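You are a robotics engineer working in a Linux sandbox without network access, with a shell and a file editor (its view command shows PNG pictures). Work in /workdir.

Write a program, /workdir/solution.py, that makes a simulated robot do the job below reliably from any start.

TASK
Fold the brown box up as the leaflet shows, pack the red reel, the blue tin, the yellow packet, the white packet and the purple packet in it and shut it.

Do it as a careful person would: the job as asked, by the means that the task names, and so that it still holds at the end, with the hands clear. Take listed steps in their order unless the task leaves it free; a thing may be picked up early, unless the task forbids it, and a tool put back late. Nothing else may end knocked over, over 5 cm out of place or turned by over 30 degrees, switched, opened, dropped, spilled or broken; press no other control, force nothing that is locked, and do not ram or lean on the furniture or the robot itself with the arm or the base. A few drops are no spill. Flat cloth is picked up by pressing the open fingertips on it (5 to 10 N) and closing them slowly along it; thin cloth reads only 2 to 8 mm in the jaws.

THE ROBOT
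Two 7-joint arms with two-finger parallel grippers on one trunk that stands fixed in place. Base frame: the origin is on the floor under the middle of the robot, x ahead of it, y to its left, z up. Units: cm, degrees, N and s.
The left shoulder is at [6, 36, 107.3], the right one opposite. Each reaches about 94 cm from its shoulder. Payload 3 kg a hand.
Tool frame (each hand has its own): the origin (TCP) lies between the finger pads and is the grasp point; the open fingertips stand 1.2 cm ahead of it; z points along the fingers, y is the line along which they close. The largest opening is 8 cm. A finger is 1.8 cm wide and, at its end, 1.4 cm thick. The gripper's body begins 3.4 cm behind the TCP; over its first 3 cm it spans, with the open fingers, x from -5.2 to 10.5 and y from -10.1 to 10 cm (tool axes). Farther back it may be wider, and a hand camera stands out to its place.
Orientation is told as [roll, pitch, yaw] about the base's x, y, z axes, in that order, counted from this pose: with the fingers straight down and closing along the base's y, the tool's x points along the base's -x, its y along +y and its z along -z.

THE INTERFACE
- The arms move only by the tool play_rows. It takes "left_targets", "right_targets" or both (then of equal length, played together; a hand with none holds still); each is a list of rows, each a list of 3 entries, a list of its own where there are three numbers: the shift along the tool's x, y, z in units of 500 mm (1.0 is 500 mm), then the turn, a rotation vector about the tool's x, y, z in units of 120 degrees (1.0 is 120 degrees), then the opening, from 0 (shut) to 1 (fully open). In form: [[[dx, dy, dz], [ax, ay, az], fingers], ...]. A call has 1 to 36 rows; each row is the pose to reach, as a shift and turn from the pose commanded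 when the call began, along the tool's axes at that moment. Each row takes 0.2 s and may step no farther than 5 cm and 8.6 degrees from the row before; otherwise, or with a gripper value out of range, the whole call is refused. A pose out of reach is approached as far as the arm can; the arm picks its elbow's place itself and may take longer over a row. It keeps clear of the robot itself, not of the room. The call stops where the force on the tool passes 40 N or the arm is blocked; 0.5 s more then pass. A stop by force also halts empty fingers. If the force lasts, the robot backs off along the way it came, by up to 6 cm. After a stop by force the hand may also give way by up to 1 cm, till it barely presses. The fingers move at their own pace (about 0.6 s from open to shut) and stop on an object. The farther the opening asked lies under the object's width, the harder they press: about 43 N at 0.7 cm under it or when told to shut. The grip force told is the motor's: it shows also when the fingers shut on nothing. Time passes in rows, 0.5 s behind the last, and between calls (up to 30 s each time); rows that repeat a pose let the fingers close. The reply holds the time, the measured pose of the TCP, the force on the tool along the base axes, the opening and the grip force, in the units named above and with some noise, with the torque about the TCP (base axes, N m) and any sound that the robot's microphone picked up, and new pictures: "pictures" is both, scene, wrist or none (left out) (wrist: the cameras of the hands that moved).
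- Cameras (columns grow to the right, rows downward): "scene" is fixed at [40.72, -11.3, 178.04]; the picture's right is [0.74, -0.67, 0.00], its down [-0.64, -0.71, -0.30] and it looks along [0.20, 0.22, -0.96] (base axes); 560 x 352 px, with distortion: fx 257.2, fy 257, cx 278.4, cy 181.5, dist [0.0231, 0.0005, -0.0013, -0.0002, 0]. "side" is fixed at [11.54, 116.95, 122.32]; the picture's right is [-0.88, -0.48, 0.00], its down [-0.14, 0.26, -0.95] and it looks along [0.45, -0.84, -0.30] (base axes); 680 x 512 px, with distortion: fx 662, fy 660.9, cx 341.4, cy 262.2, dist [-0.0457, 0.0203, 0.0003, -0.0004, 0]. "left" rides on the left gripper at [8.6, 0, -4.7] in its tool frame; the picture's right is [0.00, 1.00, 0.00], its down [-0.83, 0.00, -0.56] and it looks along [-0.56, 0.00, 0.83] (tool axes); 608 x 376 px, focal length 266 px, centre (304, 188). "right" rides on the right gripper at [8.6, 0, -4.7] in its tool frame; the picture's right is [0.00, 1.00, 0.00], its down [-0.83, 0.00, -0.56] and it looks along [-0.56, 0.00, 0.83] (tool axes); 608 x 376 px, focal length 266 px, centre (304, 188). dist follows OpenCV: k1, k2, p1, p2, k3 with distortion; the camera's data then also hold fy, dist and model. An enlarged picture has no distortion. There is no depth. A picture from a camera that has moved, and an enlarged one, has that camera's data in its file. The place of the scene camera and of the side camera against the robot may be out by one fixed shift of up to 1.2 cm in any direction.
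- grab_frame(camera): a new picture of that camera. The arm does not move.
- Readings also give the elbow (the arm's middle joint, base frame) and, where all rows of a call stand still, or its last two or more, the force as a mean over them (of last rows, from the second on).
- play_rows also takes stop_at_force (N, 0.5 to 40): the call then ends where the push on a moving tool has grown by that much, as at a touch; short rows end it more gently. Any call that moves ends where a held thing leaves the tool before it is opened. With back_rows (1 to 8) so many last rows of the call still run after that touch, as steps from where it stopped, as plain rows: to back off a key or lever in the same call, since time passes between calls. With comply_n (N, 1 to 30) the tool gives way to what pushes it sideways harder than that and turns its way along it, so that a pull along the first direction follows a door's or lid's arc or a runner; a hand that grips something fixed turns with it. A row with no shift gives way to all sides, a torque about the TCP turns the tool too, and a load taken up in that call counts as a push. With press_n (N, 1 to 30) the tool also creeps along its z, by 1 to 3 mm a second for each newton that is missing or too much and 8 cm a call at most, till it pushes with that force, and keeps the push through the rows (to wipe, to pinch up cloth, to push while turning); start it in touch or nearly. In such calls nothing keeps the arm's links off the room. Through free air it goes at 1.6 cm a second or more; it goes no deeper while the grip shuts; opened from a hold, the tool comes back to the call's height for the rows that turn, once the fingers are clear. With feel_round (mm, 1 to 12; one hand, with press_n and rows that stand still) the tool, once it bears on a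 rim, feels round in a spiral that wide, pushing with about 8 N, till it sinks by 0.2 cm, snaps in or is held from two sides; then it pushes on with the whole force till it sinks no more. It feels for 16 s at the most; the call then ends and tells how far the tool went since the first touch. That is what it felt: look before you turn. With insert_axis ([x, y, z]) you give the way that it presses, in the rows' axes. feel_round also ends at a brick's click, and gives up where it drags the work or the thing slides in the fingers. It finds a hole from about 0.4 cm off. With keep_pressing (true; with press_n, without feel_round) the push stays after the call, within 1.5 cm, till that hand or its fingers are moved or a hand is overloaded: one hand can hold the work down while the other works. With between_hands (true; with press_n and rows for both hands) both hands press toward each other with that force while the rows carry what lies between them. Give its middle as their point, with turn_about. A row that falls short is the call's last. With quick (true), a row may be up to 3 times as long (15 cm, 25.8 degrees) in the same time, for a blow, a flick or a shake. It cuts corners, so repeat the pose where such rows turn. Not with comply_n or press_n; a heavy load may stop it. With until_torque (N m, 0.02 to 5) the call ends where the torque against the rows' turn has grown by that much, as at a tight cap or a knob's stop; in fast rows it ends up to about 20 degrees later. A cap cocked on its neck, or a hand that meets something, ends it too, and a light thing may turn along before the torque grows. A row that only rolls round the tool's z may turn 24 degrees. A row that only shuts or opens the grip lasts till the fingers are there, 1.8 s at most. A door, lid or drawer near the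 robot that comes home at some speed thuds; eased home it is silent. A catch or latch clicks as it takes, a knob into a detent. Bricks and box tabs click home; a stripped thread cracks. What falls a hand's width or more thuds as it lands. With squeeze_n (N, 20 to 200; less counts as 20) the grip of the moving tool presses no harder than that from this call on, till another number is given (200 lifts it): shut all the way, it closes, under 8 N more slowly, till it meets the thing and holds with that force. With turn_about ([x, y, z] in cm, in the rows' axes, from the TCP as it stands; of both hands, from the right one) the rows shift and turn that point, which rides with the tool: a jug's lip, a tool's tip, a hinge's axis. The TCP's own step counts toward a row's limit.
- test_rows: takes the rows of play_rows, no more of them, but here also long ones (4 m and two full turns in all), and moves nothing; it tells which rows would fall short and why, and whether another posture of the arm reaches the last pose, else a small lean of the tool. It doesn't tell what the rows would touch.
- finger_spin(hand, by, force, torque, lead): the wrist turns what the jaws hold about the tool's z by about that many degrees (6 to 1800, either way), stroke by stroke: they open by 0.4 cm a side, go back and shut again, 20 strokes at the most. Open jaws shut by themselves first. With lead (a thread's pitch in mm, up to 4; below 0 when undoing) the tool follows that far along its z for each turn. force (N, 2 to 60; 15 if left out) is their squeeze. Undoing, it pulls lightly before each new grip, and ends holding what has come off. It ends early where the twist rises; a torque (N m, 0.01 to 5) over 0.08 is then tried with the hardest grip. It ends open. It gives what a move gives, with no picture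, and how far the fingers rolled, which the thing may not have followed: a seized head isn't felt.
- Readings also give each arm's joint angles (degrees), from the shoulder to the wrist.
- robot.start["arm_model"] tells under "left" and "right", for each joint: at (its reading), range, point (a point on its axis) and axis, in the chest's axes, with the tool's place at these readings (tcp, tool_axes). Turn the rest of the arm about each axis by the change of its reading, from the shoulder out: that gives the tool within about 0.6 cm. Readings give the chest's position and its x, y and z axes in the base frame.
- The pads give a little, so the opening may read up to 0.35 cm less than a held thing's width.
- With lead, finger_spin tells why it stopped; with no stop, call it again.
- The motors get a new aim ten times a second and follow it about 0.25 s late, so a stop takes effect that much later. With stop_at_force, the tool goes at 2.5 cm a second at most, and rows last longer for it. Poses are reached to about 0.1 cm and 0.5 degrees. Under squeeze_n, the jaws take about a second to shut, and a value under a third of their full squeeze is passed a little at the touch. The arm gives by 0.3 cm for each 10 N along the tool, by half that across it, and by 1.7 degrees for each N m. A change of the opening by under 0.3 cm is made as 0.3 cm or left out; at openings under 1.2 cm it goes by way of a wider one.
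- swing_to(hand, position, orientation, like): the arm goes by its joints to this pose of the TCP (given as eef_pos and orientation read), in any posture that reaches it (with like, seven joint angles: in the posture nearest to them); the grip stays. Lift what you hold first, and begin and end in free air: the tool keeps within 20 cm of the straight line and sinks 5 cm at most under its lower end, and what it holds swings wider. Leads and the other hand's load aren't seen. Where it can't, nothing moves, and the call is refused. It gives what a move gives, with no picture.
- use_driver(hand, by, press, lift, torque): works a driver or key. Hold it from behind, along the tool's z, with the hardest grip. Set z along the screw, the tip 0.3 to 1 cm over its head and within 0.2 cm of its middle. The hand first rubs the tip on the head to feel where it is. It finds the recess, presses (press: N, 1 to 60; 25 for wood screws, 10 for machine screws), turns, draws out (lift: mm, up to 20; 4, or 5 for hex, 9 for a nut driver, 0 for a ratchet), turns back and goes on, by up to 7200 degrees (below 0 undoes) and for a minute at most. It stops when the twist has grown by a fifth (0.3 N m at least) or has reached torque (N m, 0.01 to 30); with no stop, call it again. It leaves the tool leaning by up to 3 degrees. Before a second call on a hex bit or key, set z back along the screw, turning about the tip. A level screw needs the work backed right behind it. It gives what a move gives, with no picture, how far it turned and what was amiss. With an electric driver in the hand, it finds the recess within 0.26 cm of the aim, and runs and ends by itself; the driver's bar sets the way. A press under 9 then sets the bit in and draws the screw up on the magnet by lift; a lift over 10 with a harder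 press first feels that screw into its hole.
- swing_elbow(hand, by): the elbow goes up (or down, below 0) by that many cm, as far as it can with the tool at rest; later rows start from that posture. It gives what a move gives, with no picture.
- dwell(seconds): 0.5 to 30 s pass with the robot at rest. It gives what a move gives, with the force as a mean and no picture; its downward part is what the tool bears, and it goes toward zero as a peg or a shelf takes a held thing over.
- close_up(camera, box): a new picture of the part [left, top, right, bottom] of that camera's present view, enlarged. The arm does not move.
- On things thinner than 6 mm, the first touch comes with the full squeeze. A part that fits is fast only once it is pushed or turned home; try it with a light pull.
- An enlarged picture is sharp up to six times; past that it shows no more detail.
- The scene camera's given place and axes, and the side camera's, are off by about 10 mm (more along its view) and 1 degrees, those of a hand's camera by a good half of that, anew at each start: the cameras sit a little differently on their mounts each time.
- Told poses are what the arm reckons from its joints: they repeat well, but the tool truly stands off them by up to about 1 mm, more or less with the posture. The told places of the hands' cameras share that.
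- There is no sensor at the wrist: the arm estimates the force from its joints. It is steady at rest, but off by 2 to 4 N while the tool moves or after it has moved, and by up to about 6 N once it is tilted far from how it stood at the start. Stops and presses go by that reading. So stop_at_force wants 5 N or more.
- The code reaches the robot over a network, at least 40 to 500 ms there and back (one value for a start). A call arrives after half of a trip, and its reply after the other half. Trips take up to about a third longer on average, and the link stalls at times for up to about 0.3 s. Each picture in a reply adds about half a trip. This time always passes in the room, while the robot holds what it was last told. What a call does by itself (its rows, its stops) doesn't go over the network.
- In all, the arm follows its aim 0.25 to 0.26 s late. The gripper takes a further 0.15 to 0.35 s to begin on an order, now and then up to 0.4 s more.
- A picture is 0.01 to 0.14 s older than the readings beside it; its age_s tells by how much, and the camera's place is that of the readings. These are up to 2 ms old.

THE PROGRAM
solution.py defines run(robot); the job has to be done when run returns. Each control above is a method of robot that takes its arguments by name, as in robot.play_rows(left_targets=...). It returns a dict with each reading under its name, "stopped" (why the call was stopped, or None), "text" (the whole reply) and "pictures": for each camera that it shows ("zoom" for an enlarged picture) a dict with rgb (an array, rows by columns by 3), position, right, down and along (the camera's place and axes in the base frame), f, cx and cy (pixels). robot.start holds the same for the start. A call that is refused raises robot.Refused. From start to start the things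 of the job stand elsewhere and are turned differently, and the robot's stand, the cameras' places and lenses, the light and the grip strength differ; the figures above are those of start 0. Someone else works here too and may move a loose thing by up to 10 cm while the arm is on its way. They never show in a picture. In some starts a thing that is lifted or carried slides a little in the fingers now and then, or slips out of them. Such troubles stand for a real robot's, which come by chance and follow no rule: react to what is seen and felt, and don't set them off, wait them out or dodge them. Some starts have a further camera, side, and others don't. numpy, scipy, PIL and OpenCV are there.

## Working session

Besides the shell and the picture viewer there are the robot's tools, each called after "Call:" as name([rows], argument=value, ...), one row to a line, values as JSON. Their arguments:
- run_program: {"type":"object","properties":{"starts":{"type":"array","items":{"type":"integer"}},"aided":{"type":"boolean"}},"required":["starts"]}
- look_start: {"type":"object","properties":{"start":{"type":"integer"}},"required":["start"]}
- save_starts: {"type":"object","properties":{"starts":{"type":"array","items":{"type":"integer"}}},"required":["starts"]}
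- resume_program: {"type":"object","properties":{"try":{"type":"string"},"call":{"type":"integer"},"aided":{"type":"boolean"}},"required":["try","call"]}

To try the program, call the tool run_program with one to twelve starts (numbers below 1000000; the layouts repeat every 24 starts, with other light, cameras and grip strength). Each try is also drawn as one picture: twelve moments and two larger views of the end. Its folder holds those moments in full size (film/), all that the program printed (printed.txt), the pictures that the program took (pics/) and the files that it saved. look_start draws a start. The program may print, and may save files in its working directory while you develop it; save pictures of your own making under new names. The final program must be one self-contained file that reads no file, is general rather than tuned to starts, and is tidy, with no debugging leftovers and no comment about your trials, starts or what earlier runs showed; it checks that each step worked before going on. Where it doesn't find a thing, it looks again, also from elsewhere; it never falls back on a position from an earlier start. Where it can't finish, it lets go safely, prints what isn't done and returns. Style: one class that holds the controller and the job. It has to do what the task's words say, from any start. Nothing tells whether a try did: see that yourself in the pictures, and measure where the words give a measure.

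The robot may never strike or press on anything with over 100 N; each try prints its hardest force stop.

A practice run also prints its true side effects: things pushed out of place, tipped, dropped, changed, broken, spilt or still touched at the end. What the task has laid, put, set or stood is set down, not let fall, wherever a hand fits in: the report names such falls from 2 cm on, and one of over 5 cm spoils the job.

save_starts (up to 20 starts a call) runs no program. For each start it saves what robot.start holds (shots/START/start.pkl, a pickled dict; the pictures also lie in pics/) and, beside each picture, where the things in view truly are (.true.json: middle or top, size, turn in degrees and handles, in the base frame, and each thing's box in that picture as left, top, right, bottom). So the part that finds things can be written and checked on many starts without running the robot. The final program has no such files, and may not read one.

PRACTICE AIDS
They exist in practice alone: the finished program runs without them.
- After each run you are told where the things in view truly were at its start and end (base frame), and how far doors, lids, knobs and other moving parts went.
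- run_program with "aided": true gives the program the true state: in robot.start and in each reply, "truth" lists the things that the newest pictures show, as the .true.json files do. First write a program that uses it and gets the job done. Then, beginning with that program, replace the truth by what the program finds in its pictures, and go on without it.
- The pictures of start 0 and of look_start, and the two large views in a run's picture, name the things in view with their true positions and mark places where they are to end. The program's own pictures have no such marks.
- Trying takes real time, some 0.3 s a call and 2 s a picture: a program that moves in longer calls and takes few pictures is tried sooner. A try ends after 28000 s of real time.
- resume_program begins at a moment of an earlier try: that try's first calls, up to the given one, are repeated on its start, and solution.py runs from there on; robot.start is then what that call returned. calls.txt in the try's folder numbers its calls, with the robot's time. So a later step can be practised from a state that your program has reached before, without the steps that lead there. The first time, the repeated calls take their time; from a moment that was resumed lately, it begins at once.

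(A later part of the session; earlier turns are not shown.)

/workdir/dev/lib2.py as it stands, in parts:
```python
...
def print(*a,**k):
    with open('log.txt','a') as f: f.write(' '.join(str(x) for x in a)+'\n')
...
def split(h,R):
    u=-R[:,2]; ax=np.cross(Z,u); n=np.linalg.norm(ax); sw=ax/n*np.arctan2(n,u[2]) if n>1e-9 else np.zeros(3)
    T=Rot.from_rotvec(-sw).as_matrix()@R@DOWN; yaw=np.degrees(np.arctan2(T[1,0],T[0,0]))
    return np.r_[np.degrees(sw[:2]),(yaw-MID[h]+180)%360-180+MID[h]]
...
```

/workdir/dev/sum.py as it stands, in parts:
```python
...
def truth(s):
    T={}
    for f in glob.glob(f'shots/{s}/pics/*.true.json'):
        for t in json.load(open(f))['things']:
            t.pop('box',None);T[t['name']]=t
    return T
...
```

```bash
cd /workdir; for f in s1 s2 s3 s4; do echo "#### $f"; cat dev/$f.py; done
```

```text
#### s1
C=(-.9,0,1.2)
class Flap:
    """hinge through h (box frame), panel pointing along out when flat"""
    def __init__(s,d,h,out,r,lean=35): s.d,s.h,s.out,s.r,s.lean=d,V(*h),out,r,lean
    def at(s,th,off=None,r=None,w=8,lean=None):
        e=cos(th)*s.out+sin(th)*Z; n=sin(th)*s.out-cos(th)*Z; lean=s.lean if lean is None else lean
        if th>180-lean: return s.d.P(s.h+((r or s.r)-1.8+min(1,(th-180+lean)/12))*e+.15*n,aim(s.out,s.out,lean),w,(.9,0,1.2))
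        if off is None: off=.8*np.tan(np.radians(np.clip(90-lean-th,0,60)))
        return s.d.P(s.h+(r or s.r)*e+(.15+off)*n,aim(s.out,s.out,lean),w,C)
    def arc(s,a,b,**k): return [s.at(t,**k) for t in np.linspace(a,b,int(abs(b-a)/8)+2)[1:]]
def press(d,h,p,R,depth,w=8):
    d.go(h,d.P(V(*p[:2],.3-depth+.9*abs(R[2,0])),R,w),step=.4,hold=1)
def reverse_far(d):
    RH=aim(-X); hp=d.P((-12,0,.3),RH,8); f=Flap(d,(-10.15,0,.15),X,24.8)
    q=f.at(0,1.4,27)
    d.play([d.up('left'),d.over(q),q,f.at(0,1.4)],[d.up('right'),d.over(hp),d.over(hp,2.2)])
    press(d,'right',(-12,0),RH,.7); d.st('right')
    for a,b in((0,25),(25,50)):
        d.go('left',*f.arc(a,b),step=1.5,hold=1); d.st('left',b,C); d.st('right'); d.tr()
    d.zoom('side',d.W([0,5,8]),70)
    d.go('left',*f.arc(50,0),f.at(0,1.6),f.at(0,1.6,27),step=1.5)
    d.play([d.over(q)],[d.over(hp,2.2),d.over(hp)]); d.tr('pre'); d.boxtruth()
def side(d,push,hold,sx,t0):
    out=sx*X; RH=aim(-out); f=Flap(d,(10.15*sx,0,.15),out,4.5)
    hp=d.P(-3*out+.3*Z,RH,8)
    if t0: a=d.P(17*out+1.2*Z,aim(out,out,35),8,C); b=d.P(14.6*out+1.2*Z,aim(out,out,35),8,C)
    else: a=f.at(0,1.4,7); b=f.at(0,1.4)
    d.play(**{push:[d.up(push),d.over(a),d.over(a,4),a],hold:[d.up(hold),d.over(hp),d.over(hp,2.2)]})
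    press(d,hold,-3*out,RH,1.0); d.st(hold)
    d.go(push,b,*f.arc(t0,141),step=.7,hold=1); d.st(push,141,C); d.st(hold); d.tr()
    d.r.dwell(seconds=5); d.n+=1
    d.go(push,*f.arc(141,65),step=1.2)
    d.play(**{push:[f.at(65,r=7),d.over(f.at(65,r=7))],hold:[d.over(hp,2.2),d.over(hp)]}); d.tr('off'); d.boxtruth()
#### s2
def ears(d,push,hold,sy,phi=144,y=7.0):
    t=sy*Y; RH=aim(-X*(1 if hold=='right' else -1)); hp=d.P(-y*t+.3*Z,RH,8)
    d.transit(**{hold:d.over(hp,2.2),push:d.P(16*t-8*X+10*Z,aim(t,t,25),4.5)})
    press(d,hold,-y*t,RH,.8); d.st(hold)
    for sx in(-1,1):
        out=sx*X; s=80; u=cos(s)*out+sin(s)*Z; m=-sin(s)*out+cos(s)*Z
        R=rot(np.cross(Z,out),90-s)@aim(t,t,25); k=np.sign(R[:,1]@m); h=10.15*out+8.31*t+.15*Z
        def E(f,w=4.5,r=3.4,up=3.5,off=0):
            th=1.18*np.clip((100-f)/20,0,1)
            return d.P(h+up*u+r*(cos(f)*t+sin(f)*m)+(.15+off)*(sin(f)*t-cos(f)*m),R,w,(-.9,k*(w/2+th),1.2))
        a=E(0,off=1.2)
        d.go(push,d.over(a,10),a)
        d.go(push,*[E(f) for f in range(0,61,15)],step=.9); d.st(push,60)
        d.go(push,*[E(f) for f in (75,90,102)],step=.9); d.st(push,100); d.tr()
        def pinch(f): return E(f,3.4*sin(f)+.15*abs(cos(f))+.15)
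        for f in(112,128): d.go(push,pinch(f),step=.4,hold=1)
        e=pinch(phi); d.go(push,e,step=.3,hold=2); d.st(push,'pinch'); d.tr()
        if sx>0: d.zoom('side',d.W(h+2*Z),30)
        d.r.dwell(seconds=4); d.n+=1
        d.go(push,pinch(128),pinch(112),step=.4,hold=1); d.go(push,E(102),E(85),E(65),E(65,up=7),d.over(E(65),10),step=1.2); d.tr('ear')
    return hp
def front(d,push='left',hold='right',x=0.):
    t=-Y; R0=aim(X); k=np.sign(R0[:,1]@Y); h=V(x,-8.65,.15)
    def G(p,roll=0,w=8,th=1.18): return d.P(p,aim(X,t,roll),w,(0,k*(w/2+th),1.2))
    d.go(push,d.P((5,-20,10),aim(t,t,25))); d.transit(**{push:G(V(x,-20.8,1))})
    d.go(push,G(V(x,-20.5,-.12)),step=.3,hold=1); d.st(push,'down',(0,k*5.18,1.2)); F0=d.F(push)
    for y in(-19.4,-19.15,-19,-18.85):
        d.go(push,G(V(x,y,-.12)),step=.3,hold=1); d.st(push,y,(0,k*5.18,1.2))
        if (d.F(push)-F0)@t>11: break
    r0=-y-8.65
    def A(a):
        r=np.interp(a,[0,30,65],[r0,r0+.1,10.0]); off=np.interp(a,[0,30,50,65,90],[.27,.3,.5,.3,.15])
        return G(h+r*(cos(a)*t+sin(a)*Z)+off*(sin(a)*t-cos(a)*Z),np.interp(a,[10,60],[0,25]))
    for a,b in((0,12),(12,40),(40,90)):
        d.go(push,*[A(v) for v in np.linspace(a,b,7)[1:]],step=.4 if b<20 else 1,hold=1); d.st(push,b,(0,k*5.18,1.2)); d.tr()
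        if d.ang('front wall')<b/3: raise Trouble('slipped')
    def Bp(f,r=3.8):
        e=cos(f)*Z+sin(f)*Y; n=-cos(f)*Y+sin(f)*Z
        return h+5.31*Z+.67*(cos(f/2)*Z+sin(f/2)*Y)+r*e+.15*n
    def Bq(f): return G(Bp(f),np.interp(f,[60,110],[25,0]),8,1.18*np.clip((105-f)/30,0,1))
    d.go(push,*[Bq(f) for f in range(0,61,10)],step=.7,hold=1); d.st(push,60); d.tr(); d.zoom('side',d.W([0,-5,7]),45)
    p=d.cmd[hold][0]; d.go(hold,(p+1.5*Z,None,None),(p+8*Z,None,None),(p+10*Z+d.B@Y*10,None,None)); d.tr('alone')
    d.go(push,*[Bq(f) for f in range(70,101,10)],step=.6,hold=1); d.st(push,100); d.tr(); d.zoom('side',d.W([0,-5,4]),35)
    d.go(push,*[Bq(f) for f in range(110,141,10)],step=.6,hold=1); d.st(push,140); d.tr(); d.zoom('side',d.W([0,-5,4]),35)
    yi=Bp(140)[1]
    for w in(5.5,3.8,2.4,1.5,.6):
        yo=np.interp(w,[3.8,5.5],[-8.8,yi-5.5]); d.go(push,d.P((x,yo+w/2,2.6),R0,w),step=.5,hold=2); d.st(push,w); d.tr()
    d.zoom('side',d.W([0,-5,4]),35)
    d.go(push,(None,None,3),hold=3); d.go(push,d.up(push)); d.tr('free'); d.zoom('side',d.W([0,0,4]),45)
#### s3
def drag(d,c,yaw,pl=V(-3,-12,.3),pr=V(-6,18,.3)):
    RL,RR=aim(-Y),aim(Y)
    d.transit(d.over(d.P(pl,RL,0),2.3),d.over(d.P(pr,RR,0),2.3))
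    dn=V(0,0,-.4)
    d.play([d.P(pl+dn,RL)],[d.P(pr+dn,RR)],step=.4,hold=1)
    c0,y0=d.c.copy(),d.yaw; yaw=y0+(yaw-y0+180)%360-180; A=[];B=[]
    for f in np.linspace(0,1.08,6)[1:]:
        d.c=c0+f*(V(*c,74)-c0); d.B=rot(Z,y0+f*(yaw-y0)); A.append(d.P(pl+dn,RL)); B.append(d.P(pr+dn,RR))
    d.play(A,B,step=.8,hold=1)
    d.play([d.up('left')],[d.up('right')]); d.tr('dragged'); d.boxtruth()
def front(d,push='left',hold='right',x=0.):
    t=-Y; h=V(x,-8.65,.15); RH=aim(-X); hp=d.P((0,8.3,.3),RH,8)
    f=Flap(d,(12.4,-8.65,.15),t,10.0); a=f.at(0,1.3,13)
    d.transit(**{push:d.over(a,5),hold:d.over(hp,2.2)}); press(d,hold,(0,8.3),RH,.8); d.st(hold)
    d.go(push,a,f.at(0,1.3),*f.arc(0,75),step=1,hold=3); d.st(push,75,C); d.tr()
    d.go(push,*f.arc(75,40),f.at(25,r=14),step=1.5); d.tr('rest')
    R0=aim(X); k=np.sign(R0[:,1]@Y)
    def G(p,roll=0,w=8,th=1.18): return d.P(p,aim(X,t,roll),w,(0,k*(w/2+th),1.2))
    def A(a,r=10,w=0): return G(h+r*(cos(a)*t+sin(a)*Z)+np.interp(a,[20,50,65],[.8,.5,.15])*(sin(a)*t-cos(a)*Z),25,w)
    d.transit(**{push:A(15,14)})
    d.go(push,*[A(v) for v in range(20,86,5)],step=1); d.st(push,85,(0,k*1.18,1.2)); d.tr()
    d.go(push,A(80,w=8),step=.5,hold=2); d.go(push,A(90,w=8),step=.6,hold=1); d.tr()
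    def Bp(f,r=3.8):
        e=cos(f)*Z+sin(f)*Y; n=-cos(f)*Y+sin(f)*Z
        return h+5.31*Z+.67*(cos(f/2)*Z+sin(f/2)*Y)+r*e+.15*n
    def Bq(f): return G(Bp(f),np.interp(f,[60,110],[25,0]),8,1.18*np.clip((105-f)/30,0,1))
    d.go(push,*[Bq(f) for f in range(0,61,10)],step=.7,hold=1); d.st(push,60); d.tr(); d.zoom('side',d.W([0,-5,7]),45)
    p=d.cmd[hold][0]; d.go(hold,(p+1.5*Z,None,None),(p+6*Z+d.B@Y*2,None,None),(p+10*Z+d.B@Y*12,None,None)); d.tr('alone')
    d.go(push,*[Bq(f) for f in range(70,101,10)],step=.6,hold=1); d.st(push,100); d.tr(); d.zoom('side',d.W([0,-5,4]),35)
    d.go(push,*[Bq(f) for f in range(110,141,10)],step=.6,hold=1); d.st(push,140); d.tr(); d.zoom('side',d.W([0,-5,4]),35)
    yi=Bp(140)[1]
    for w in(5.5,3.8,2.4,1.5,.6):
        yo=np.interp(w,[3.8,5.5],[-8.8,yi-5.5]); d.go(push,d.P((x,yo+w/2,2.6),R0,w),step=.5,hold=2); d.st(push,w); d.tr()
    d.zoom('side',d.W([0,-5,4]),35)
    d.go(push,(None,None,3),hold=3); d.go(push,d.up(push)); d.tr('free'); d.zoom('side',d.W([0,0,4]),45)
#### s4
def front(d,push='left',hold='right',x=0.):
    t=-Y; h=V(x,-8.65,.15); RH=aim(-X); hp=d.P((0,10,.3),RH,8)
    f=Flap(d,(12.4,-8.65,.15),t,10.0); a=f.at(0,1.3,13)
    d.transit(**{push:d.over(a,5),hold:d.over(hp,2.2)}); press(d,hold,(0,10),RH,.9); d.st(hold)
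    d.go(push,a,f.at(0,1.3),*f.arc(0,75),step=1,hold=3)
    d.go(push,*f.arc(75,40),f.at(25,r=14),step=1.5); d.tr('rest')
    R0=aim(X); k=np.sign(R0[:,1]@Y)
    def dirn(a): return cos(a)*t+sin(a)*Z
    def G(t1,ph,roll,w,r=4.5,off=0):
        e=dirn(t1+ph); n=dirn(t1+ph-90); yh=cos(roll)*Y+sin(roll)*Z
        p=h+5.31*dirn(t1)+.67*dirn(t1+np.clip(ph-13,ph/2,90))+r*e+(.15+off)*n-1.18*(yh if yh@n<0 else e)
        if w is None: w=p[1]+8.8+(90-t1)*.06
        return d.P(p,aim(X,t,roll),w,(0,k*w/2,1.2))
    pad=lambda:(0,k*d.last[push+'_width']/2,1.2)
    d.transit(**{push:G(20,0,25,0,8,.6)})
    d.go(push,G(20,0,25,0,4.5,.6),*[G(v,0,25,0,4.5,np.interp(v,[20,60],[.6,0])) for v in range(25,76,10)],G(85,0,25,5.5),step=1); d.st(push,85,pad()); d.tr()
    T1=lambda ph:np.interp(ph,[0,35,80,110,140,180],[90,92,79,79,85,90]); RO=lambda ph:np.interp(ph,[95,125],[25,0])
    def seg(a,b,w,**k):
        d.go(push,*[G(T1(v),v,RO(v),w) for v in np.linspace(a,b,int((b-a)/8)+2)],step=.6,hold=1); d.st(push,b,pad()); d.tr()
    def to(t1,ph,roll=25,w=5.5,r=4.5,**k): d.go(push,G(t1,ph,roll,w,r),step=.5,hold=2); d.st(push,(t1,ph),pad()); d.tr()
    d.go(push,*[G(92,v,25,5.5) for v in range(0,91,10)],step=.7); to(91,100)
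    d.r.dwell(seconds=4); d.n+=1; d.tr()
    to(86,85); to(80,75); to(72,65); d.zoom('side',d.W([0,-5,5]),35)
    to(72,80); to(72,95); to(75,110); d.zoom('side',d.W([0,-5,5]),35)
    p=d.cmd[hold][0]; d.go(hold,(p+1.5*Z,None,None),(p+6*Z+d.B@Y*2,None,None),(p+10*Z+d.B@Y*12,None,None)); d.tr('alone')
    to(80,118,12); to(82,125,0); d.zoom('side',d.W([0,-5,4]),35)
    for a,b in((125,140),(140,155),(155,170)): seg(a,b,None)
    d.zoom('side',d.W([0,-5,4]),35)
    d.go(push,d.P((x,-8.32,2.3),R0,.5),step=.5,hold=3); d.st(push,'pinch'); d.tr(); print(d.last['text'][-300:])
    d.go(push,(None,None,3),hold=3); d.go(push,d.up(push)); d.tr('free'); d.zoom('side',d.W([0,0,4]),45)
```

```bash
cd /workdir; for f in e15 e18 s5 e19 e20 s6 e21 e22; do echo "#### $f"; cat dev/$f.py; done
```

```text
#### e15
def main(d):
    R0=aim(X); push='left'
    d.go(push,d.P((0,-7.9,2.0),R0,1.9),step=.3,hold=2); d.st(push); d.tr()
    d.go(push,d.P((0,-7.8,1.4),R0,2.1),step=.3,hold=2); d.st(push); d.tr()
    def pr(dy,w,hold=5):
        d.go(push,(d.cmd[push][0]+d.B@Y*dy,None,w),step=.15,hold=hold,press_n=29); d.st(push,(dy,w)); d.tr()
    def at(y,z,w,hold=3):
        d.go(push,d.P((0,y,z),R0,w),step=.25,hold=hold); d.st(push,(y,z,w)); d.tr()
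    at(-7.7,.2,2.8); at(-7.5,-.1,2.8)
    d.r.dwell(seconds=3); d.n+=1
    at(-7.5,1.7,2.8); at(-7.8,1.7,2.0); at(-8.1,1.7,1.4); at(-8.1,.8,1.4); at(-8.1,.2,1.4); at(-8.0,-.2,1.4); at(-8.3,-.2,0,6)
    d.zoom('side',d.W([8,-8,4]),14)
    d.go(push,(None,None,3),hold=4); d.tr('open')
    if d.ang('wall top')+d.ang('inner wall')<172: raise Trouble('not latched')
    d.sync(push); d.go(push,d.up(push)); d.sync(push); d.tr('free'); d.zoom('side',d.W([0,0,4]),40); d.boxtruth()
    crease(d,'right','left',-1,9.7,23.8,4.5,115,4,-1,'left lid wing')
    crease(d,'left','right',1,9.7,23.8,4.5,115,4,0,'right lid wing')
    flap(d,'right','left',125)
#### e18
def main(d):
    R0=aim(X); hold='left'
    d.transit(**{hold:d.P((0,-8.32,7),R0,3)})
    d.go(hold,d.P((0,-8.32,1.8),R0,3),d.P((0,-8.25,-.1),R0,3),step=.4,hold=2); d.go(hold,d.P((0,-8.32,7),R0,3),step=.8)
    crease(d,'right','left',-1,9.7,23.8,4.5,157,4,0,'left lid wing')
    crease(d,'left','right',1,9.7,23.8,4.5,157,4,-1,'right lid wing')
    flap(d,'right','left',135)
    back(d); shut(d)
#### s5
def crease(d,push,hold,sx,hx,y,wide,top,w,hl,name):
    """sx=-1: far flap (see-saw), +1: near flap (overhang)"""
    out=sx*X; RH=aim(-out,-out,12); f=Flap(d,(hx*sx,y,.15),out,wide-.8); hp=V(hl,y,.3)
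    if sx<0:
        t0=np.degrees(np.arcsin(1.6/(wide-.8))); b=f.at(t0,w=w); a=(b[0]+d.B@out*2.5,b[1],w)
        sp=V(hx+wide-1.8,y,.3)
        d.transit(**{push:d.over(a,4),hold:d.over(d.P(sp,RH,w),2.2)})
        d.play(**{hold:[d.P(sp-1.25*Z,RH,w)],push:[a]},step=.5,hold=1); d.tr('seesaw')
        d.go(push,b,step=.6,hold=1); d.zoom('side',d.W([0,y,4]),50)
        d.go(hold,d.P(sp+1.0*Z,RH,w),d.P(hp+2.2*Z,RH,w),step=1.2); d.tr('rest on finger')
    else:
        t0=0; a=f.at(0,1.4,wide+1.7,w); b=f.at(0,1.4,w=w)
        d.transit(**{push:d.over(a,4),hold:d.over(d.P(hp,RH,w),2.2)})
    press(d,hold,hp,RH,.9,w); d.st(hold); d.tr('held')
    d.go(push,*([a] if sx>0 else []),b,*f.arc(t0,top,w=w),step=.7,hold=1); d.st(push,top,C); d.st(hold); d.tr()
    d.r.dwell(seconds=5); d.n+=1
    e=top*.5-8
    d.go(push,*f.arc(top,e,w=w),step=1.2)
    d.play(**{push:[f.at(e,r=wide+2,w=w),d.over(f.at(e,r=wide+2,w=w))],hold:[d.over(d.P(hp,RH,w),2.2),d.over(d.P(hp,RH,w))]}); d.tr('off'); d.boxtruth()
def flap(d,push,hold,top):
    f=Flap(d,(7.3,30.25,.15),Y,3.75); a=f.at(0,1.4,6.3,0); RH=aim(-Y); hp=V(-1,23.5,.3)
    d.transit(**{push:d.over(a,4),hold:d.over(d.P(hp,RH,8),2.2)})
    press(d,hold,hp,RH,.9); d.st(hold)
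    d.go(push,a,f.at(0,1.4,w=0),*f.arc(0,top,w=0),step=.7,hold=1); d.st(push,top,C); d.st(hold); d.tr()
    d.r.dwell(seconds=5); d.n+=1; e=top*.5-8
    d.go(push,*f.arc(top,e,w=0),step=1.2)
    d.play(**{push:[f.at(e,r=6.5,w=0),d.over(f.at(e,r=6.5,w=0))],hold:[d.over(d.P(hp,RH,8),2.2),d.over(d.P(hp,RH,8))]}); d.tr('off'); d.boxtruth()
    d.zoom('side',d.W([0,12,4]),55)
#### e19
def main(d):
    push,hold='right','left'; t=Y; RH=aim(-Y,-Y,35)
    def H(y,z): return d.P((0,y,z),RH,5,(.9,0,1.2))
    d.transit(**{hold:H(-8.5,7),push:d.P((-7,11,9),aim(t),4.5)}); d.go(hold,H(-8.5,5.1),step=.4,hold=1)
    for sx in(-1,1):
        out=sx*X; m=-out; R=aim(t); k=np.sign(R[:,1]@m); h=10.15*out+8.31*t+.15*Z
        def E(f,w=4.5,r=3.4,up=3.5,off=0):
            th=1.18*np.clip((100-f)/20,0,1)
            return d.P(h+up*Z+r*(cos(f)*t+sin(f)*m)+(.15+off)*(sin(f)*t-cos(f)*m),R,w,(-.9,k*(w/2+th),1.2))
        def pinch(f): return E(f,3.4*sin(f)+.15*abs(cos(f))+.15)
        a=E(80,3.6,off=.9); d.go(push,d.over(a,9),a,step=1.5)
        d.go(push,E(90,4),E(102),step=.8)
        for f in(112,128,144): d.go(push,pinch(f),step=.4,hold=1)
        d.go(push,pinch(160),step=.3,hold=3); d.st(push,'pinch'); d.tr()
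        d.r.dwell(seconds=5); d.n+=1
        d.go(push,pinch(140),pinch(112),step=.4,hold=1); d.go(push,E(102),E(88,4),d.over(E(88,4),9),step=1.2); d.tr('ear')
    d.go(hold,H(-8.5,8)); d.play([d.up('left')],[d.up('right')]); d.tr(); d.boxtruth()
    back(d); shut(d)
#### e20
def main(d):
    for push,hold,sx in(('right','left',-1),('left','right',1)):
        out=sx*X; RH=aim(-out,-out,12); f=Flap(d,(9.7*sx,23.8,.15),out,3.7); hp=V(-.5,23.8,.3); w=4
        d.transit(**{push:f.at(65,w=w),hold:d.over(d.P(hp,RH,w),2.2)})
        press(d,hold,hp,RH,.9,w)
        d.go(push,*f.arc(65,162,w=w),step=.7,hold=1); goal=d.cmd[push][0].copy()
        for i in range(2): d.go(push,(d.cmd[push][0]+goal-d.meas(push)[0],None,None),hold=2); d.st(push,i,(.9,0,1.2)); d.tr()
        d.r.dwell(seconds=4); d.n+=1
        d.go(push,*f.arc(160,80,w=w),step=1.2)
        d.play(**{push:[f.at(80,r=6.5,w=w),d.over(f.at(80,r=6.5,w=w))],hold:[d.over(d.P(hp,RH,w),2.2),d.over(d.P(hp,RH,w))]}); d.tr('off'); d.boxtruth()
    back(d); shut(d)
#### s6
def dirn(a): return cos(a)*Y+sin(a)*Z
def back(d,push='right',hold='left'):
    R0=aim(X); h=V(8.0,8.65,.15)
    def E(th,u,r=21.5):
        R=aim(Y,Y,35); return d.P(h+r*dirn(th)+.15*dirn(th-90)+u*R[:,2],R,0,C)
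    def K(th,r,lean=35): return d.P(h+r*dirn(th)+.15*dirn(th-90),aim(Y,Y,lean),0,C)
    a=E(0,1.6,24.3)
    d.transit(**{push:d.over(a,4),hold:d.P((0,-8.32,7),R0,3)})
    d.go(hold,d.P((0,-8.32,2),R0,3),step=.8); d.go(hold,(None,None,0),hold=4); d.st(hold)
    d.go(push,a,E(0,1.6,22.1),E(3,1.3),E(8,1.5),E(15,1.8),step=.8,hold=1); d.tr(15)
    d.go(push,*[E(v,1.2+v*.04) for v in(22,30)],step=1.2,hold=1); d.tr(30)
    if d.ang('lid')>30: raise Trouble('lid bends')
    d.go(push,*[E(v,1.2+v*.04) for v in(38,46,54)],*[K(v,17.5) for v in(62,70)],step=1.5,hold=1); d.tr(70); d.zoom('side',d.W([0,5,10]),55)
    Q=lambda y,z:d.P((8,y,z),aim(Y,Y,42),0,C)
    d.go(push,Q(13,15),Q(12.4,9),Q(12.3,3.7),step=1.2,hold=1); d.st(push,'low',C); d.tr()
    d.go(push,*[K(v,4.6,42) for v in(55,65,75,85,94)],step=.7,hold=1); d.st(push,'up',C); d.tr(93); d.zoom('side',d.W([0,5,10]),55)
    d.r.dwell(seconds=5); d.n+=1
    p=d.cmd[push][0]; d.go(push,(p+d.B@V(0,5,0),None,None),(p+d.B@V(0,14,3),None,None),step=1.5); d.go(hold,(None,None,4),hold=3); d.sync(hold)
    d.play([d.up('left')]); d.tr('back rests'); d.boxtruth()
def shut(d,push='right',hold='left'):
    t=-Y; RH=aim(t,t,35)
    def Lid(t1,lam,s,off=0):
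        p=V(0,8.65,.15)+5.3*dirn(t1)+s*dirn(t1+lam)+(.15+off)*dirn(t1+lam-90)
        return d.P(p,aim(Y,Y,np.clip(176-t1-lam,0,35)),6,C)
    def H(y,z): return d.P((0,y,z),RH,5,(.9,0,1.2))
    def Hc(y,z): return d.P((0,y,z),RH,5,C)
    d.transit(**{hold:Hc(-10,4.8)}); d.go(hold,Hc(-8.8,4.8),step=.4)
    l0=d.ang('lid')+5; d.go(push,Lid(30,l0-20,8),*[Lid(v,l0,3) for v in range(40,91,10)],step=1.2,hold=1); d.tr(20)
    d.go(push,Lid(90,42,3.5),step=1,hold=1); d.st(push); d.tr(42); d.zoom('side',d.W([0,0,9]),40)
    d.go(push,Lid(90,55,3.7),Lid(90,68,4),step=.5,hold=1); d.st(push); d.tr(68); d.zoom('side',d.W([0,0,7]),35)
    if d.ang('lid')<55: raise Trouble('lid jams')
    d.go(hold,Hc(-11,5.5),step=.5); d.tr('unbacked'); d.go(hold,Hc(-11,8.6),Hc(-7,8.6),step=.6,hold=1); d.st(hold); d.tr('flap')
    d.play(**{hold:[Hc(-7.4,7.2)],push:[Lid(90,79,4.2)]},step=.3,hold=1); d.tr(79); d.zoom('side',d.W([0,0,7]),35)
    d.go(hold,Hc(-11,9),step=.6)
    d.go(push,Lid(90,84,5),Lid(90,90,5.5),Lid(90,90,6,-.4),step=.3,hold=2); d.st(push); d.tr(90)
    d.go(hold,H(-6,9),H(-6,5.0),step=.5,hold=2); d.st(hold); d.tr('home'); d.r.dwell(seconds=6); d.n+=1
    d.play([d.up('left',14)],[d.up('right',16)],step=1); d.tr('off'); d.zoom('side',d.W([0,0,7]),35)
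    d.r.dwell(seconds=30); d.n+=1; d.tr('30 s')
#### e21
def main(d): shut(d)
#### e22
import pickle
def view(T,az,e,D):
    u=V(cos(az),sin(az),0); R=aim(u,u,e-34); cam=T+D*(sin(e)*u+cos(e)*Z)
    return cam-R@V(8.6,0,-4.7),R,8
def main(d):
    d.edge=40; out={'views':[],'start':d.r.start['pictures']['scene']}
    d.play([(V(34,58,102),aim(V(-1,-.6,0)),8)],[(V(34,-58,102),aim(V(-1,.6,0)),8)],step=4,turn=8)
    r=d.tr('scene'); out['scene']=r['pictures']['scene']; d.boxtruth(); out['T']=dict(d.T); out['yaw']=d.yaw
    m=d.W([0,7,0])
    for dx,dy,z,az,lean in((0,21,26,90,0),(2,22,22,60,-8),(-6,17,20,135,16),(-10,19,24,180,-18)):
        def Q(k): u=V(cos(az),k*sin(az),0); return m+V(dx,k*dy,z),aim(u,u,lean),8
        d.play([Q(1)],[Q(-1)],step=4,turn=8)
        for h in('left','right'):
            r=d.r.grab_frame(camera=h); out['views'].append((h,d.meas(h),r['pictures'][h])); d.st(h,az)
    pickle.dump(out,open('data.pkl','wb'))
    d.play([(V(40,50,102),aim(V(-1,0,0)),0)],[(V(40,-50,102),aim(V(-1,0,0)),0)],step=4,turn=8)
    for n in('red reel','blue tin','yellow packet','white packet','purple packet'):
        c=V(*d.T[n]['centre']); h='left' if c[1]>0 else 'right'; sh=V(6,36 if c[1]>0 else -36,c[2]); u=unit(sh-c); D=np.linalg.norm(sh-c)
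        if D<78: continue
        lean=np.clip((D-76)*2.6,0,33); R=aim(u,u,lean); top=c+Z*d.T[n]['size'][2]/2; at=R@V(.9 if lean>2 else 0,0,1.2)
        d.go(h,(top+8*Z-at,R,0),(top+1*Z-at,R,0)); F0=d.F(h)
        d.go(h,(top-.35*Z-at,R,0),step=.3,hold=1); print(n,c,'D',round(D),'lean',round(lean),'F',(d.F(h)-F0).round(1),'tip',(d.meas(h)[0]+at-top).round(2))
        d.go(h,(top-.35*Z-at+7*u,R,0),step=.6,hold=1); print('  F',(d.F(h)-F0).round(1))
        d.go(h,d.up(h,12),(V(40,50*np.sign(c[1]),102),aim(-X),0)); d.tr(); print('  moved',((V(*d.T[n]['centre'])-c)@u).round(1),d.T[n]['yaw'])
```

View /workdir/start0/pics/000_side.png

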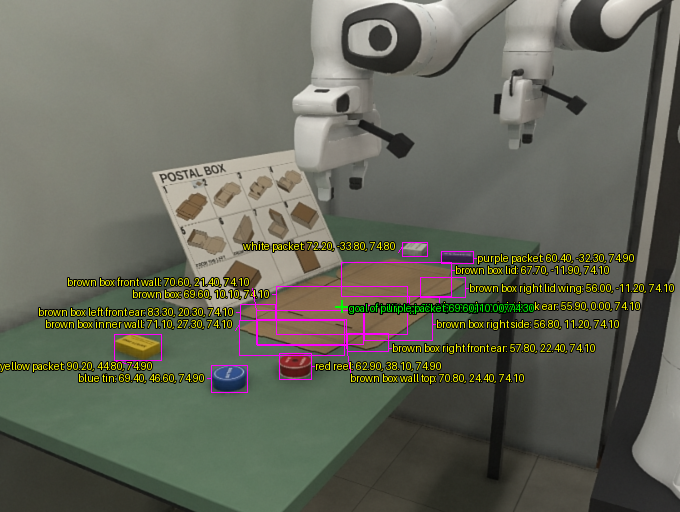

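```bash
cd /workdir; cat dev/sum.py; cat dev/t_cal.py; cat dev/ortho.py; cat dev/last.sh; ls runs | tail -20; ls shots/0 shots/0/pics; nproc; free -g
```

```text
import pickle,json,sys,glob
import numpy as np
def truth(s):
    T={}
    for f in glob.glob(f'shots/{s}/pics/*.true.json'):
        for t in json.load(open(f))['things']:
            t.pop('box',None);T[t['name']]=t
    return T
if __name__=='__main__':
  for s in range(24):
    d=pickle.load(open(f'shots/{s}/start.pkl','rb'))
    T=truth(s)
    print('==',s,list(d['pictures']),d['left_eef_pos'],d['right_eef_pos'],d['chest position'],d['pictures']['scene']['position'])
    for n,t in T.items():
        if 'size' in t: print('   ',n,t.get('centre',t.get('top')),t['size'],t['yaw'])
    print('   ',[n[10:] for n in T if 'size' not in T[n]])
import pickle,sys,time,glob,types
src=''.join(open(f'dev/src/{n}.py').read() for n in('10_head','30_vision')); exec(src)
np.set_printoptions(suppress=True,linewidth=200,precision=2)
def new(s=0):
    return BoxPacker(types.SimpleNamespace(start=pickle.load(open(f'shots/{s}/start.pkl','rb'))))
if __name__=='__main__':
  for f in sorted(glob.glob('runs/046*/data.pkl')):
    D=pickle.load(open(f,'rb')); b=new(); t=time.time()
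    sc=b.develop('scene',D['scene']); ok=b.spot_blank(sc); print(f,ok,b.box,b.table,'true',D['T']['brown box']['centre'],round(D['yaw'],2))
    P=[sc]+[b.develop(h,p) for h,_,p in D['views']]
    n=b.fit_box(P,list(PANELS),(30,20,10,5,3,3),True); print(' ',n,b.box,round(b.table,3),b.mounts,'edge',b.find_edge(P[1:5]),round(time.time()-t,1))
    box=b.box.copy()
    for p in P:
        b.box=box.copy(); pts,nr,fd=b.outline(p,list(PANELS),3); r=np.sum(nr*(fd-b.project(p,b.to_base(pts))),1); n=b.fit_box([p],list(PANELS),(3,)); print('   ',p['camera'],len(r),'res',round(r.mean(),2),round(r.std(),2),'alone',b.box-box)
import pickle,sys,numpy as np,cv2
sys.path.insert(0,'dev')
def project(c,P):
    d=P-np.asarray(c['position']); z=d@np.asarray(c['along']); x=d@np.asarray(c['right'])/z; y=d@np.asarray(c['down'])/z
    if c.get('dist') is not None:
        k1,k2,p1,p2,k3=c['dist']; r=x*x+y*y; g=1+k1*r+k2*r*r+k3*r**3
        x,y=x*g+2*p1*x*y+p2*(r+2*x*x),y*g+p1*(r+2*y*y)+2*p2*x*y
    return c['cx']+c['f']*x,c['cy']+c.get('fy',c['f'])*y
def ortho(c,x0=25,x1=115,y0=-80,y1=70,k=2.5,z=74):
    xs=x1-np.arange(int((x1-x0)*k))/k; ys=y1-np.arange(int((y1-y0)*k))/k
    P=np.stack([*np.meshgrid(xs,ys,indexing='ij'),np.full((len(xs),len(ys)),z)],-1)
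    u,v=project(c,P); return cv2.remap(np.ascontiguousarray(c['rgb']),u.astype('f'),v.astype('f'),cv2.INTER_CUBIC)
if __name__=='__main__':
    ims=[]
    for s in range(24):
        d=pickle.load(open(f'shots/{s}/start.pkl','rb')); o=ortho(d['pictures']['scene']).copy()
        for x in(45,88): cv2.line(o,(0,int((115-x)*2.5)),(374,int((115-x)*2.5)),(255,255,0),1)
        cv2.line(o,(175,0),(175,225),(255,255,0),1)
        cv2.putText(o,f"{s}{' S' if 'side' in d['pictures'] else ''}",(3,15),0,.5,(255,0,255),2); ims.append(o)
    cv2.imwrite('/tmp/o.png',np.vstack([np.hstack(ims[i:i+4]) for i in range(0,24,4)])[...,::-1])
#!/bin/bash
ls -d /workdir/runs/*/ | sort -V | tail -1
034_start18
035_start18
036_start18
037_start18
038_start18
039_start18
040_start18
041_start18
042_start18
043_start18
044_start18
045_start12
045_start22
045_start4
045_start7
045_start8
045_start9
046_start22
046_start4
046_start9
shots/0:
pics
start.pkl

shots/0/pics:
000_left.json
000_left.png
000_left.true.json
000_right.json
000_right.png
000_right.true.json
000_scene.json
000_scene.png
000_scene.true.json
000_side.json
000_side.png
000_side.true.json
2
               total        used        free      shared  buff/cache   available
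Mem:               3           0           3           0           0           3
Swap:              0           0           0
```

```bash
cd /workdir; python3 - <<'E'
import sys; sys.path.insert(0,'dev')
from sum import truth
import pickle
for s in range(24):
    T=truth(s); b=T['brown box']
    o=f"{s:2d} box {b['centre'][0]:.0f},{b['centre'][1]:.0f},{b['yaw']:.0f} "
    for n in('red reel','blue tin','yellow packet','white packet','purple packet'):
        t=T.get(n)
        o+=f" {n[0]}({t['centre'][0]:.0f},{t['centre'][1]:.0f},{t['yaw']:.0f})" if t else f' {n[0]}?'
    o+=' '+str([n for n in T if not n.startswith('brown') and n.split()[0] not in('red','blue','yellow','white','purple')])
    print(o)
d=pickle.load(open('shots/0/start.pkl','rb')); print(d.keys()); print(d['text'][:1500]); print({k:(v if k!='rgb' else v.shape) for k,v in d['pictures']['scene'].items()})
E
cat shots/0/pics/000_scene.true.json | head -c 3000; ls runs/046_start4; tail -5 runs/046_start4/calls.txt
```

```text
 0 box 70,10,175  r(63,38,107) b(69,47,-63) y(90,45,-4) w(72,-34,98) p(60,-32,20) []
 1 box 69,-10,-171  r(75,31,-60) b(57,19,160) y(74,19,111) w(61,-52,4) p(79,-61,29) []
 2 box 66,-5,163  r(54,26,-163) b(71,38,32) y(86,16,38) w(71,-46,-75) p(57,-49,76) []
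 3 box 63,12,154  r(63,50,-84) b(53,37,-113) y(84,42,-116) w(68,-45,16) p(68,-24,-171) ['leaflet']
 4 box 64,3,161  r(56,26,90) b(67,38,-33) y(92,36,-98) w(79,-37,-37) p(70,-41,125) []
 5 box 62,-8,-164  r(76,19,-156) b(85,23,-127) y(54,34,17) w(74,-57,-136) p(61,-57,-104) []
 6 box 68,1,-164  r(60,30,-17) b(69,34,-117) y(85,23,-50) w(82,-37,180) p(74,-44,-171) []
 7 box 69,-16,7  r(53,22,175) b(67,29,21) y(54,30,-96) w(69,-43,116) p(76,-53,46) []
 8 box 62,4,-153  r(61,33,-113) b(72,31,172) y(80,28,117) w(54,-22,-155) p(59,-38,-49) []
 9 box 66,3,153  r(77,35,-82) b(93,43,72) y(64,35,-116) w(91,-40,-73) p(65,-38,-97) []
10 box 63,8,167  r(83,37,-134) b(65,39,79) y(60,51,111) w(59,-44,-60) p(80,-14,-37) []
11 box 64,12,176  r(71,39,61) b(51,50,-101) y(85,42,101) w(73,-29,-129) p(55,-42,6) []
12 box 64,13,-165  r(84,26,49) b(78,42,65) y(64,41,60) w(76,-33,137) p(67,-47,-180) []
13 box 68,-8,161  r(56,31,-145) b(66,26,-126) y(83,19,-12) w(70,-48,-119) p(93,-42,47) []
14 box 70,-9,173  r(65,31,42) b(82,16,-44) y(60,16,-123) w(87,-50,76) p(67,-53,-62) []
15 box 66,-1,148  r(68,27,-121) b(79,25,-71) y(79,36,6) w(63,-50,-152) p(61,-41,161) []
16 box 62,-1,-164  r(84,20,142) b(71,31,9) y(60,28,-92) w(65,-42,35) p(50,-34,-146) []
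17 box 62,-3,-163  r(67,25,-155) b(72,39,89) y(78,24,-87) w(52,-46,-110) p(61,-60,172) []
18 box 63,-2,174  r(55,32,101) b(82,18,138) y(86,5,-98) w(64,-46,-78) p(75,-43,38) []
19 box 69,11,-173  r(79,48,-12) b(56,37,103) y(76,37,-162) w(64,-32,27) p(76,-37,115) []
20 box 67,13,167  r(63,49,116) b(89,33,-5) y(73,39,140) w(60,-29,-32) p(75,-35,-86) []
21 box 67,-6,163  r(55,26,51) b(64,41,-53) y(71,26,125) w(88,-50,175) p(85,-37,-93) []
22 box 68,-12,-168  r(78,18,175) b(63,27,33) y(87,18,137) w(61,-57,-155) p(91,-62,32) []
23 box 62,-9,-172  r(67,26,8) b(58,16,78) y(79,10,-65) w(54,-54,-151) p(82,-48,34) []
dict_keys(['stopped', 'text', 't', 'left_eef_pos', 'left_orientation', 'left_contact_force', 'left_wrist_torque', 'left_width', 'left_finger_force', 'left_joint angles', 'left_elbow', 'right_eef_pos', 'right_orientation', 'right_contact_force', 'right_wrist_torque', 'right_width', 'right_finger_force', 'right_joint angles', 'right_elbow', 'chest position', 'chest axes', 'pictures', 'arm_model'])
t: 0.0
left_eef_pos: [57.34, 33.21, 103.54]
left_orientation: [0.0, 0.0, 0.0]
left_contact_force: [0.0, 0.0, 0.0]
left_wrist_torque: [0.0, 0.0, 0.0]
left_width: 8.0
left_finger_force: 0.1
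left_joint angles: [1.9, -3.4, 1.2, 128.1, 0.1, 55.3, 3.0]
left_elbow: [12.39, 35.59, 139.31]
right_eef_pos: [40.66, -5.75, 107.62]
right_orientation: [0.0, 0.0, 0.0]
right_contact_force: [0.0, 0.0, 0.0]
right_wrist_torque: [0.0, 0.0, 0.0]
right_width: 8.0
right_finger_force: 0.1
right_joint angles: [31.5, -15.4, 9.1, 134.6, 2.8, 60.6, 38.9]
right_elbow: [4.9, -35.2, 139.91]
chest position: [-0.0, 0.0, 107.3]
chest axes: [[1.0, 0.0, 0.0], [0.0, 1.0, 0.0], [0.0, 0.0, 1.0]]
{'position': array([ 40.72, -11.3 , 178.04]), 'right': array([ 0.7417, -0.6708,  0.    ]), 'down': array([-0.6408, -0.7086, -0.2953]), 'along': array([ 0.1981,  0.219 , -0.9554]), 'f': 257.2, 'cx': 278.4, 'cy': 181.5, 'fy': 257.0, 'dist': array([ 0.0231,  0.0005, -0.0013, -0.0002,  0.    ]), 'model': 'radial', 'age_s': 0.033, 'rgb': (352, 560, 3)}
{"time_s": 0.0, "things": [{"name": "brown box", "centre": [69.6, 10.1, 74.1], "size": [20.3, 17.3, 0.3], "yaw": 175.0, "tilt": 0, "foot_top_z": [74.0, 74.3], "box": [269, 146, 333, 204]}, {"name": "red reel", "centre": [62.9, 38.1, 74.9], "size": [5.2, 5.2, 1.9], "yaw": 107.0, "tilt": 0, "foot_top_z": [74.0, 75.9], "box": [239, 133, 252, 145]}, {"name": "brown box inside", "top": [69.6, 10.0, 74.3], "size": [17.6, 13.6], "yaw": 175.0}, {"name": "blue tin", "centre": [69.4, 46.6, 74.9], "size": [5.3, 5.3, 1.9], "yaw": -63.0, "tilt": 0, "foot_top_z": [74.0, 75.9], "box": [242, 111, 251, 121]}, {"name": "yellow packet", "centre": [90.2, 44.8, 74.9], "size": [7.0, 3.8, 1.8], "yaw": -4.0, "tilt": 0, "foot_top_z": [74.0, 75.8], "box": [273, 84, 290, 100]}, {"name": "white packet", "centre": [72.2, -33.8, 74.8], "size": [6.4, 5.0, 1.7], "yaw": 98.0, "tilt": 0, "foot_top_z": [74.0, 75.7], "box": [375, 239, 399, 261]}, {"name": "purple packet", "centre": [60.4, -32.3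, 74.9], "size": [7.8, 3.4, 1.8], "yaw": 20.0, "tilt": 0, "foot_top_z": [74.0, 75.8], "box": [353, 257, 372, 282]}, {"name": "brown box right front ear", "centre": [57.8, 22.4, 74.1], "handles": [[58.4, 24.7, 74.1]], "moves": "turns", "axis": [1.0, -0.09, 0.0], "pivot": [57.5, 19.5, 74.1], "now": -0.0, "shut_open": [90.0, 0.0], "box": [253, 163, 269, 180]}, {"name": "brown box inner wall", "centre": [71.1, 27.3, 74.1], "handles": [[71.2, 29.1, 74.1]], "moves": "turns", "axis": [1.0, -0.09, 0.0], "pivot": [70.9, 24.7, 74.1], "now": -0.0, "shut_open": [90.0, 0.0], "box": [255, 128, 297, 161]}, {"name": "brown box wall top", "centre": [70.8, 24.4, 74.1], "moves": "turns", "axis": [1.0, -0.09, 0.0], "pivot": [70.8, 24.1, 74.1], "now": -0.0, "shut_open": [90.0, 0.0], "box": [261, 136, 298, 162]}, {"name": "brown box front wall", "centre": [70.6, 21.4, 74.1], "moves": "turns", "axis": [1.0, -0.09, 0.0], "pivot": [70.3, 18.8, 74.1], "now": -0.0, "shut_open": [90.0, 0.0], "box": [261, 136, 307, 173]}, {"name": "brown box right side", "centre": [56.8, 11.2, 74.1], "moves": "turns", "axis": [0.09, 1.0, 0.0], "pivot": [59.5, 11.0, 74.1], "now": 0.0, "shut_open": [90.0, 0.0], "box": [260, 173, 294, 212]}, {"name": "brown box right lid wing", "centre": [56.0, -11.2, 74.1], "handles": [[54.2, -12.3, 74.1]], "moves": "turns", "axis": [0.09, 1.0, 0.0], "pivot": [58.0, -11.1, 74.1], "now": 0.0, "shut_open": [90.0, 0.0], "box": [302, 216, 330, 250]}, {"name": "brown box right back ear", "centre": [55.9, 0.0, 74.1], "handles": [[56.1, -2.3, 74.1]], "moves": "turns", "axis": [-1.0, 0.09, 0.0], "pivot": [56.1, 3.0, 74.1], "now": 0.0, "shut_open": [90.0, 0.0], "box": [284, 204, 303, 222]}, {"name": "brown box left front ear", "centre": [83.3, 20.3, 74.1], "handles": [[82.5, 22.6, 74.1]], "moves":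 "turns", "axis": [1.0, -0.09, 0.0], "pivot": [83.1, 17.3, 74.1], "now": -0.0, "shut_open": [90.0, 0.0], "box": [300, 131, 316, 145]}, {"name": "brown box lid", "centre": [67.7, -11.9, 74.1], "moves": "turns", "axis": [-1.calls.txt
data.pkl
film
film.png
log.txt
pics
printed.txt
solution.py
17 27.8 s play_rows
18 29.8 s play_rows
19 33.1 s play_rows
20 38.9 s play_rows
21 39.2 s grab_frame
```

```bash
cd /workdir; python3 dev/ortho.py
```

```text
(no output)
```

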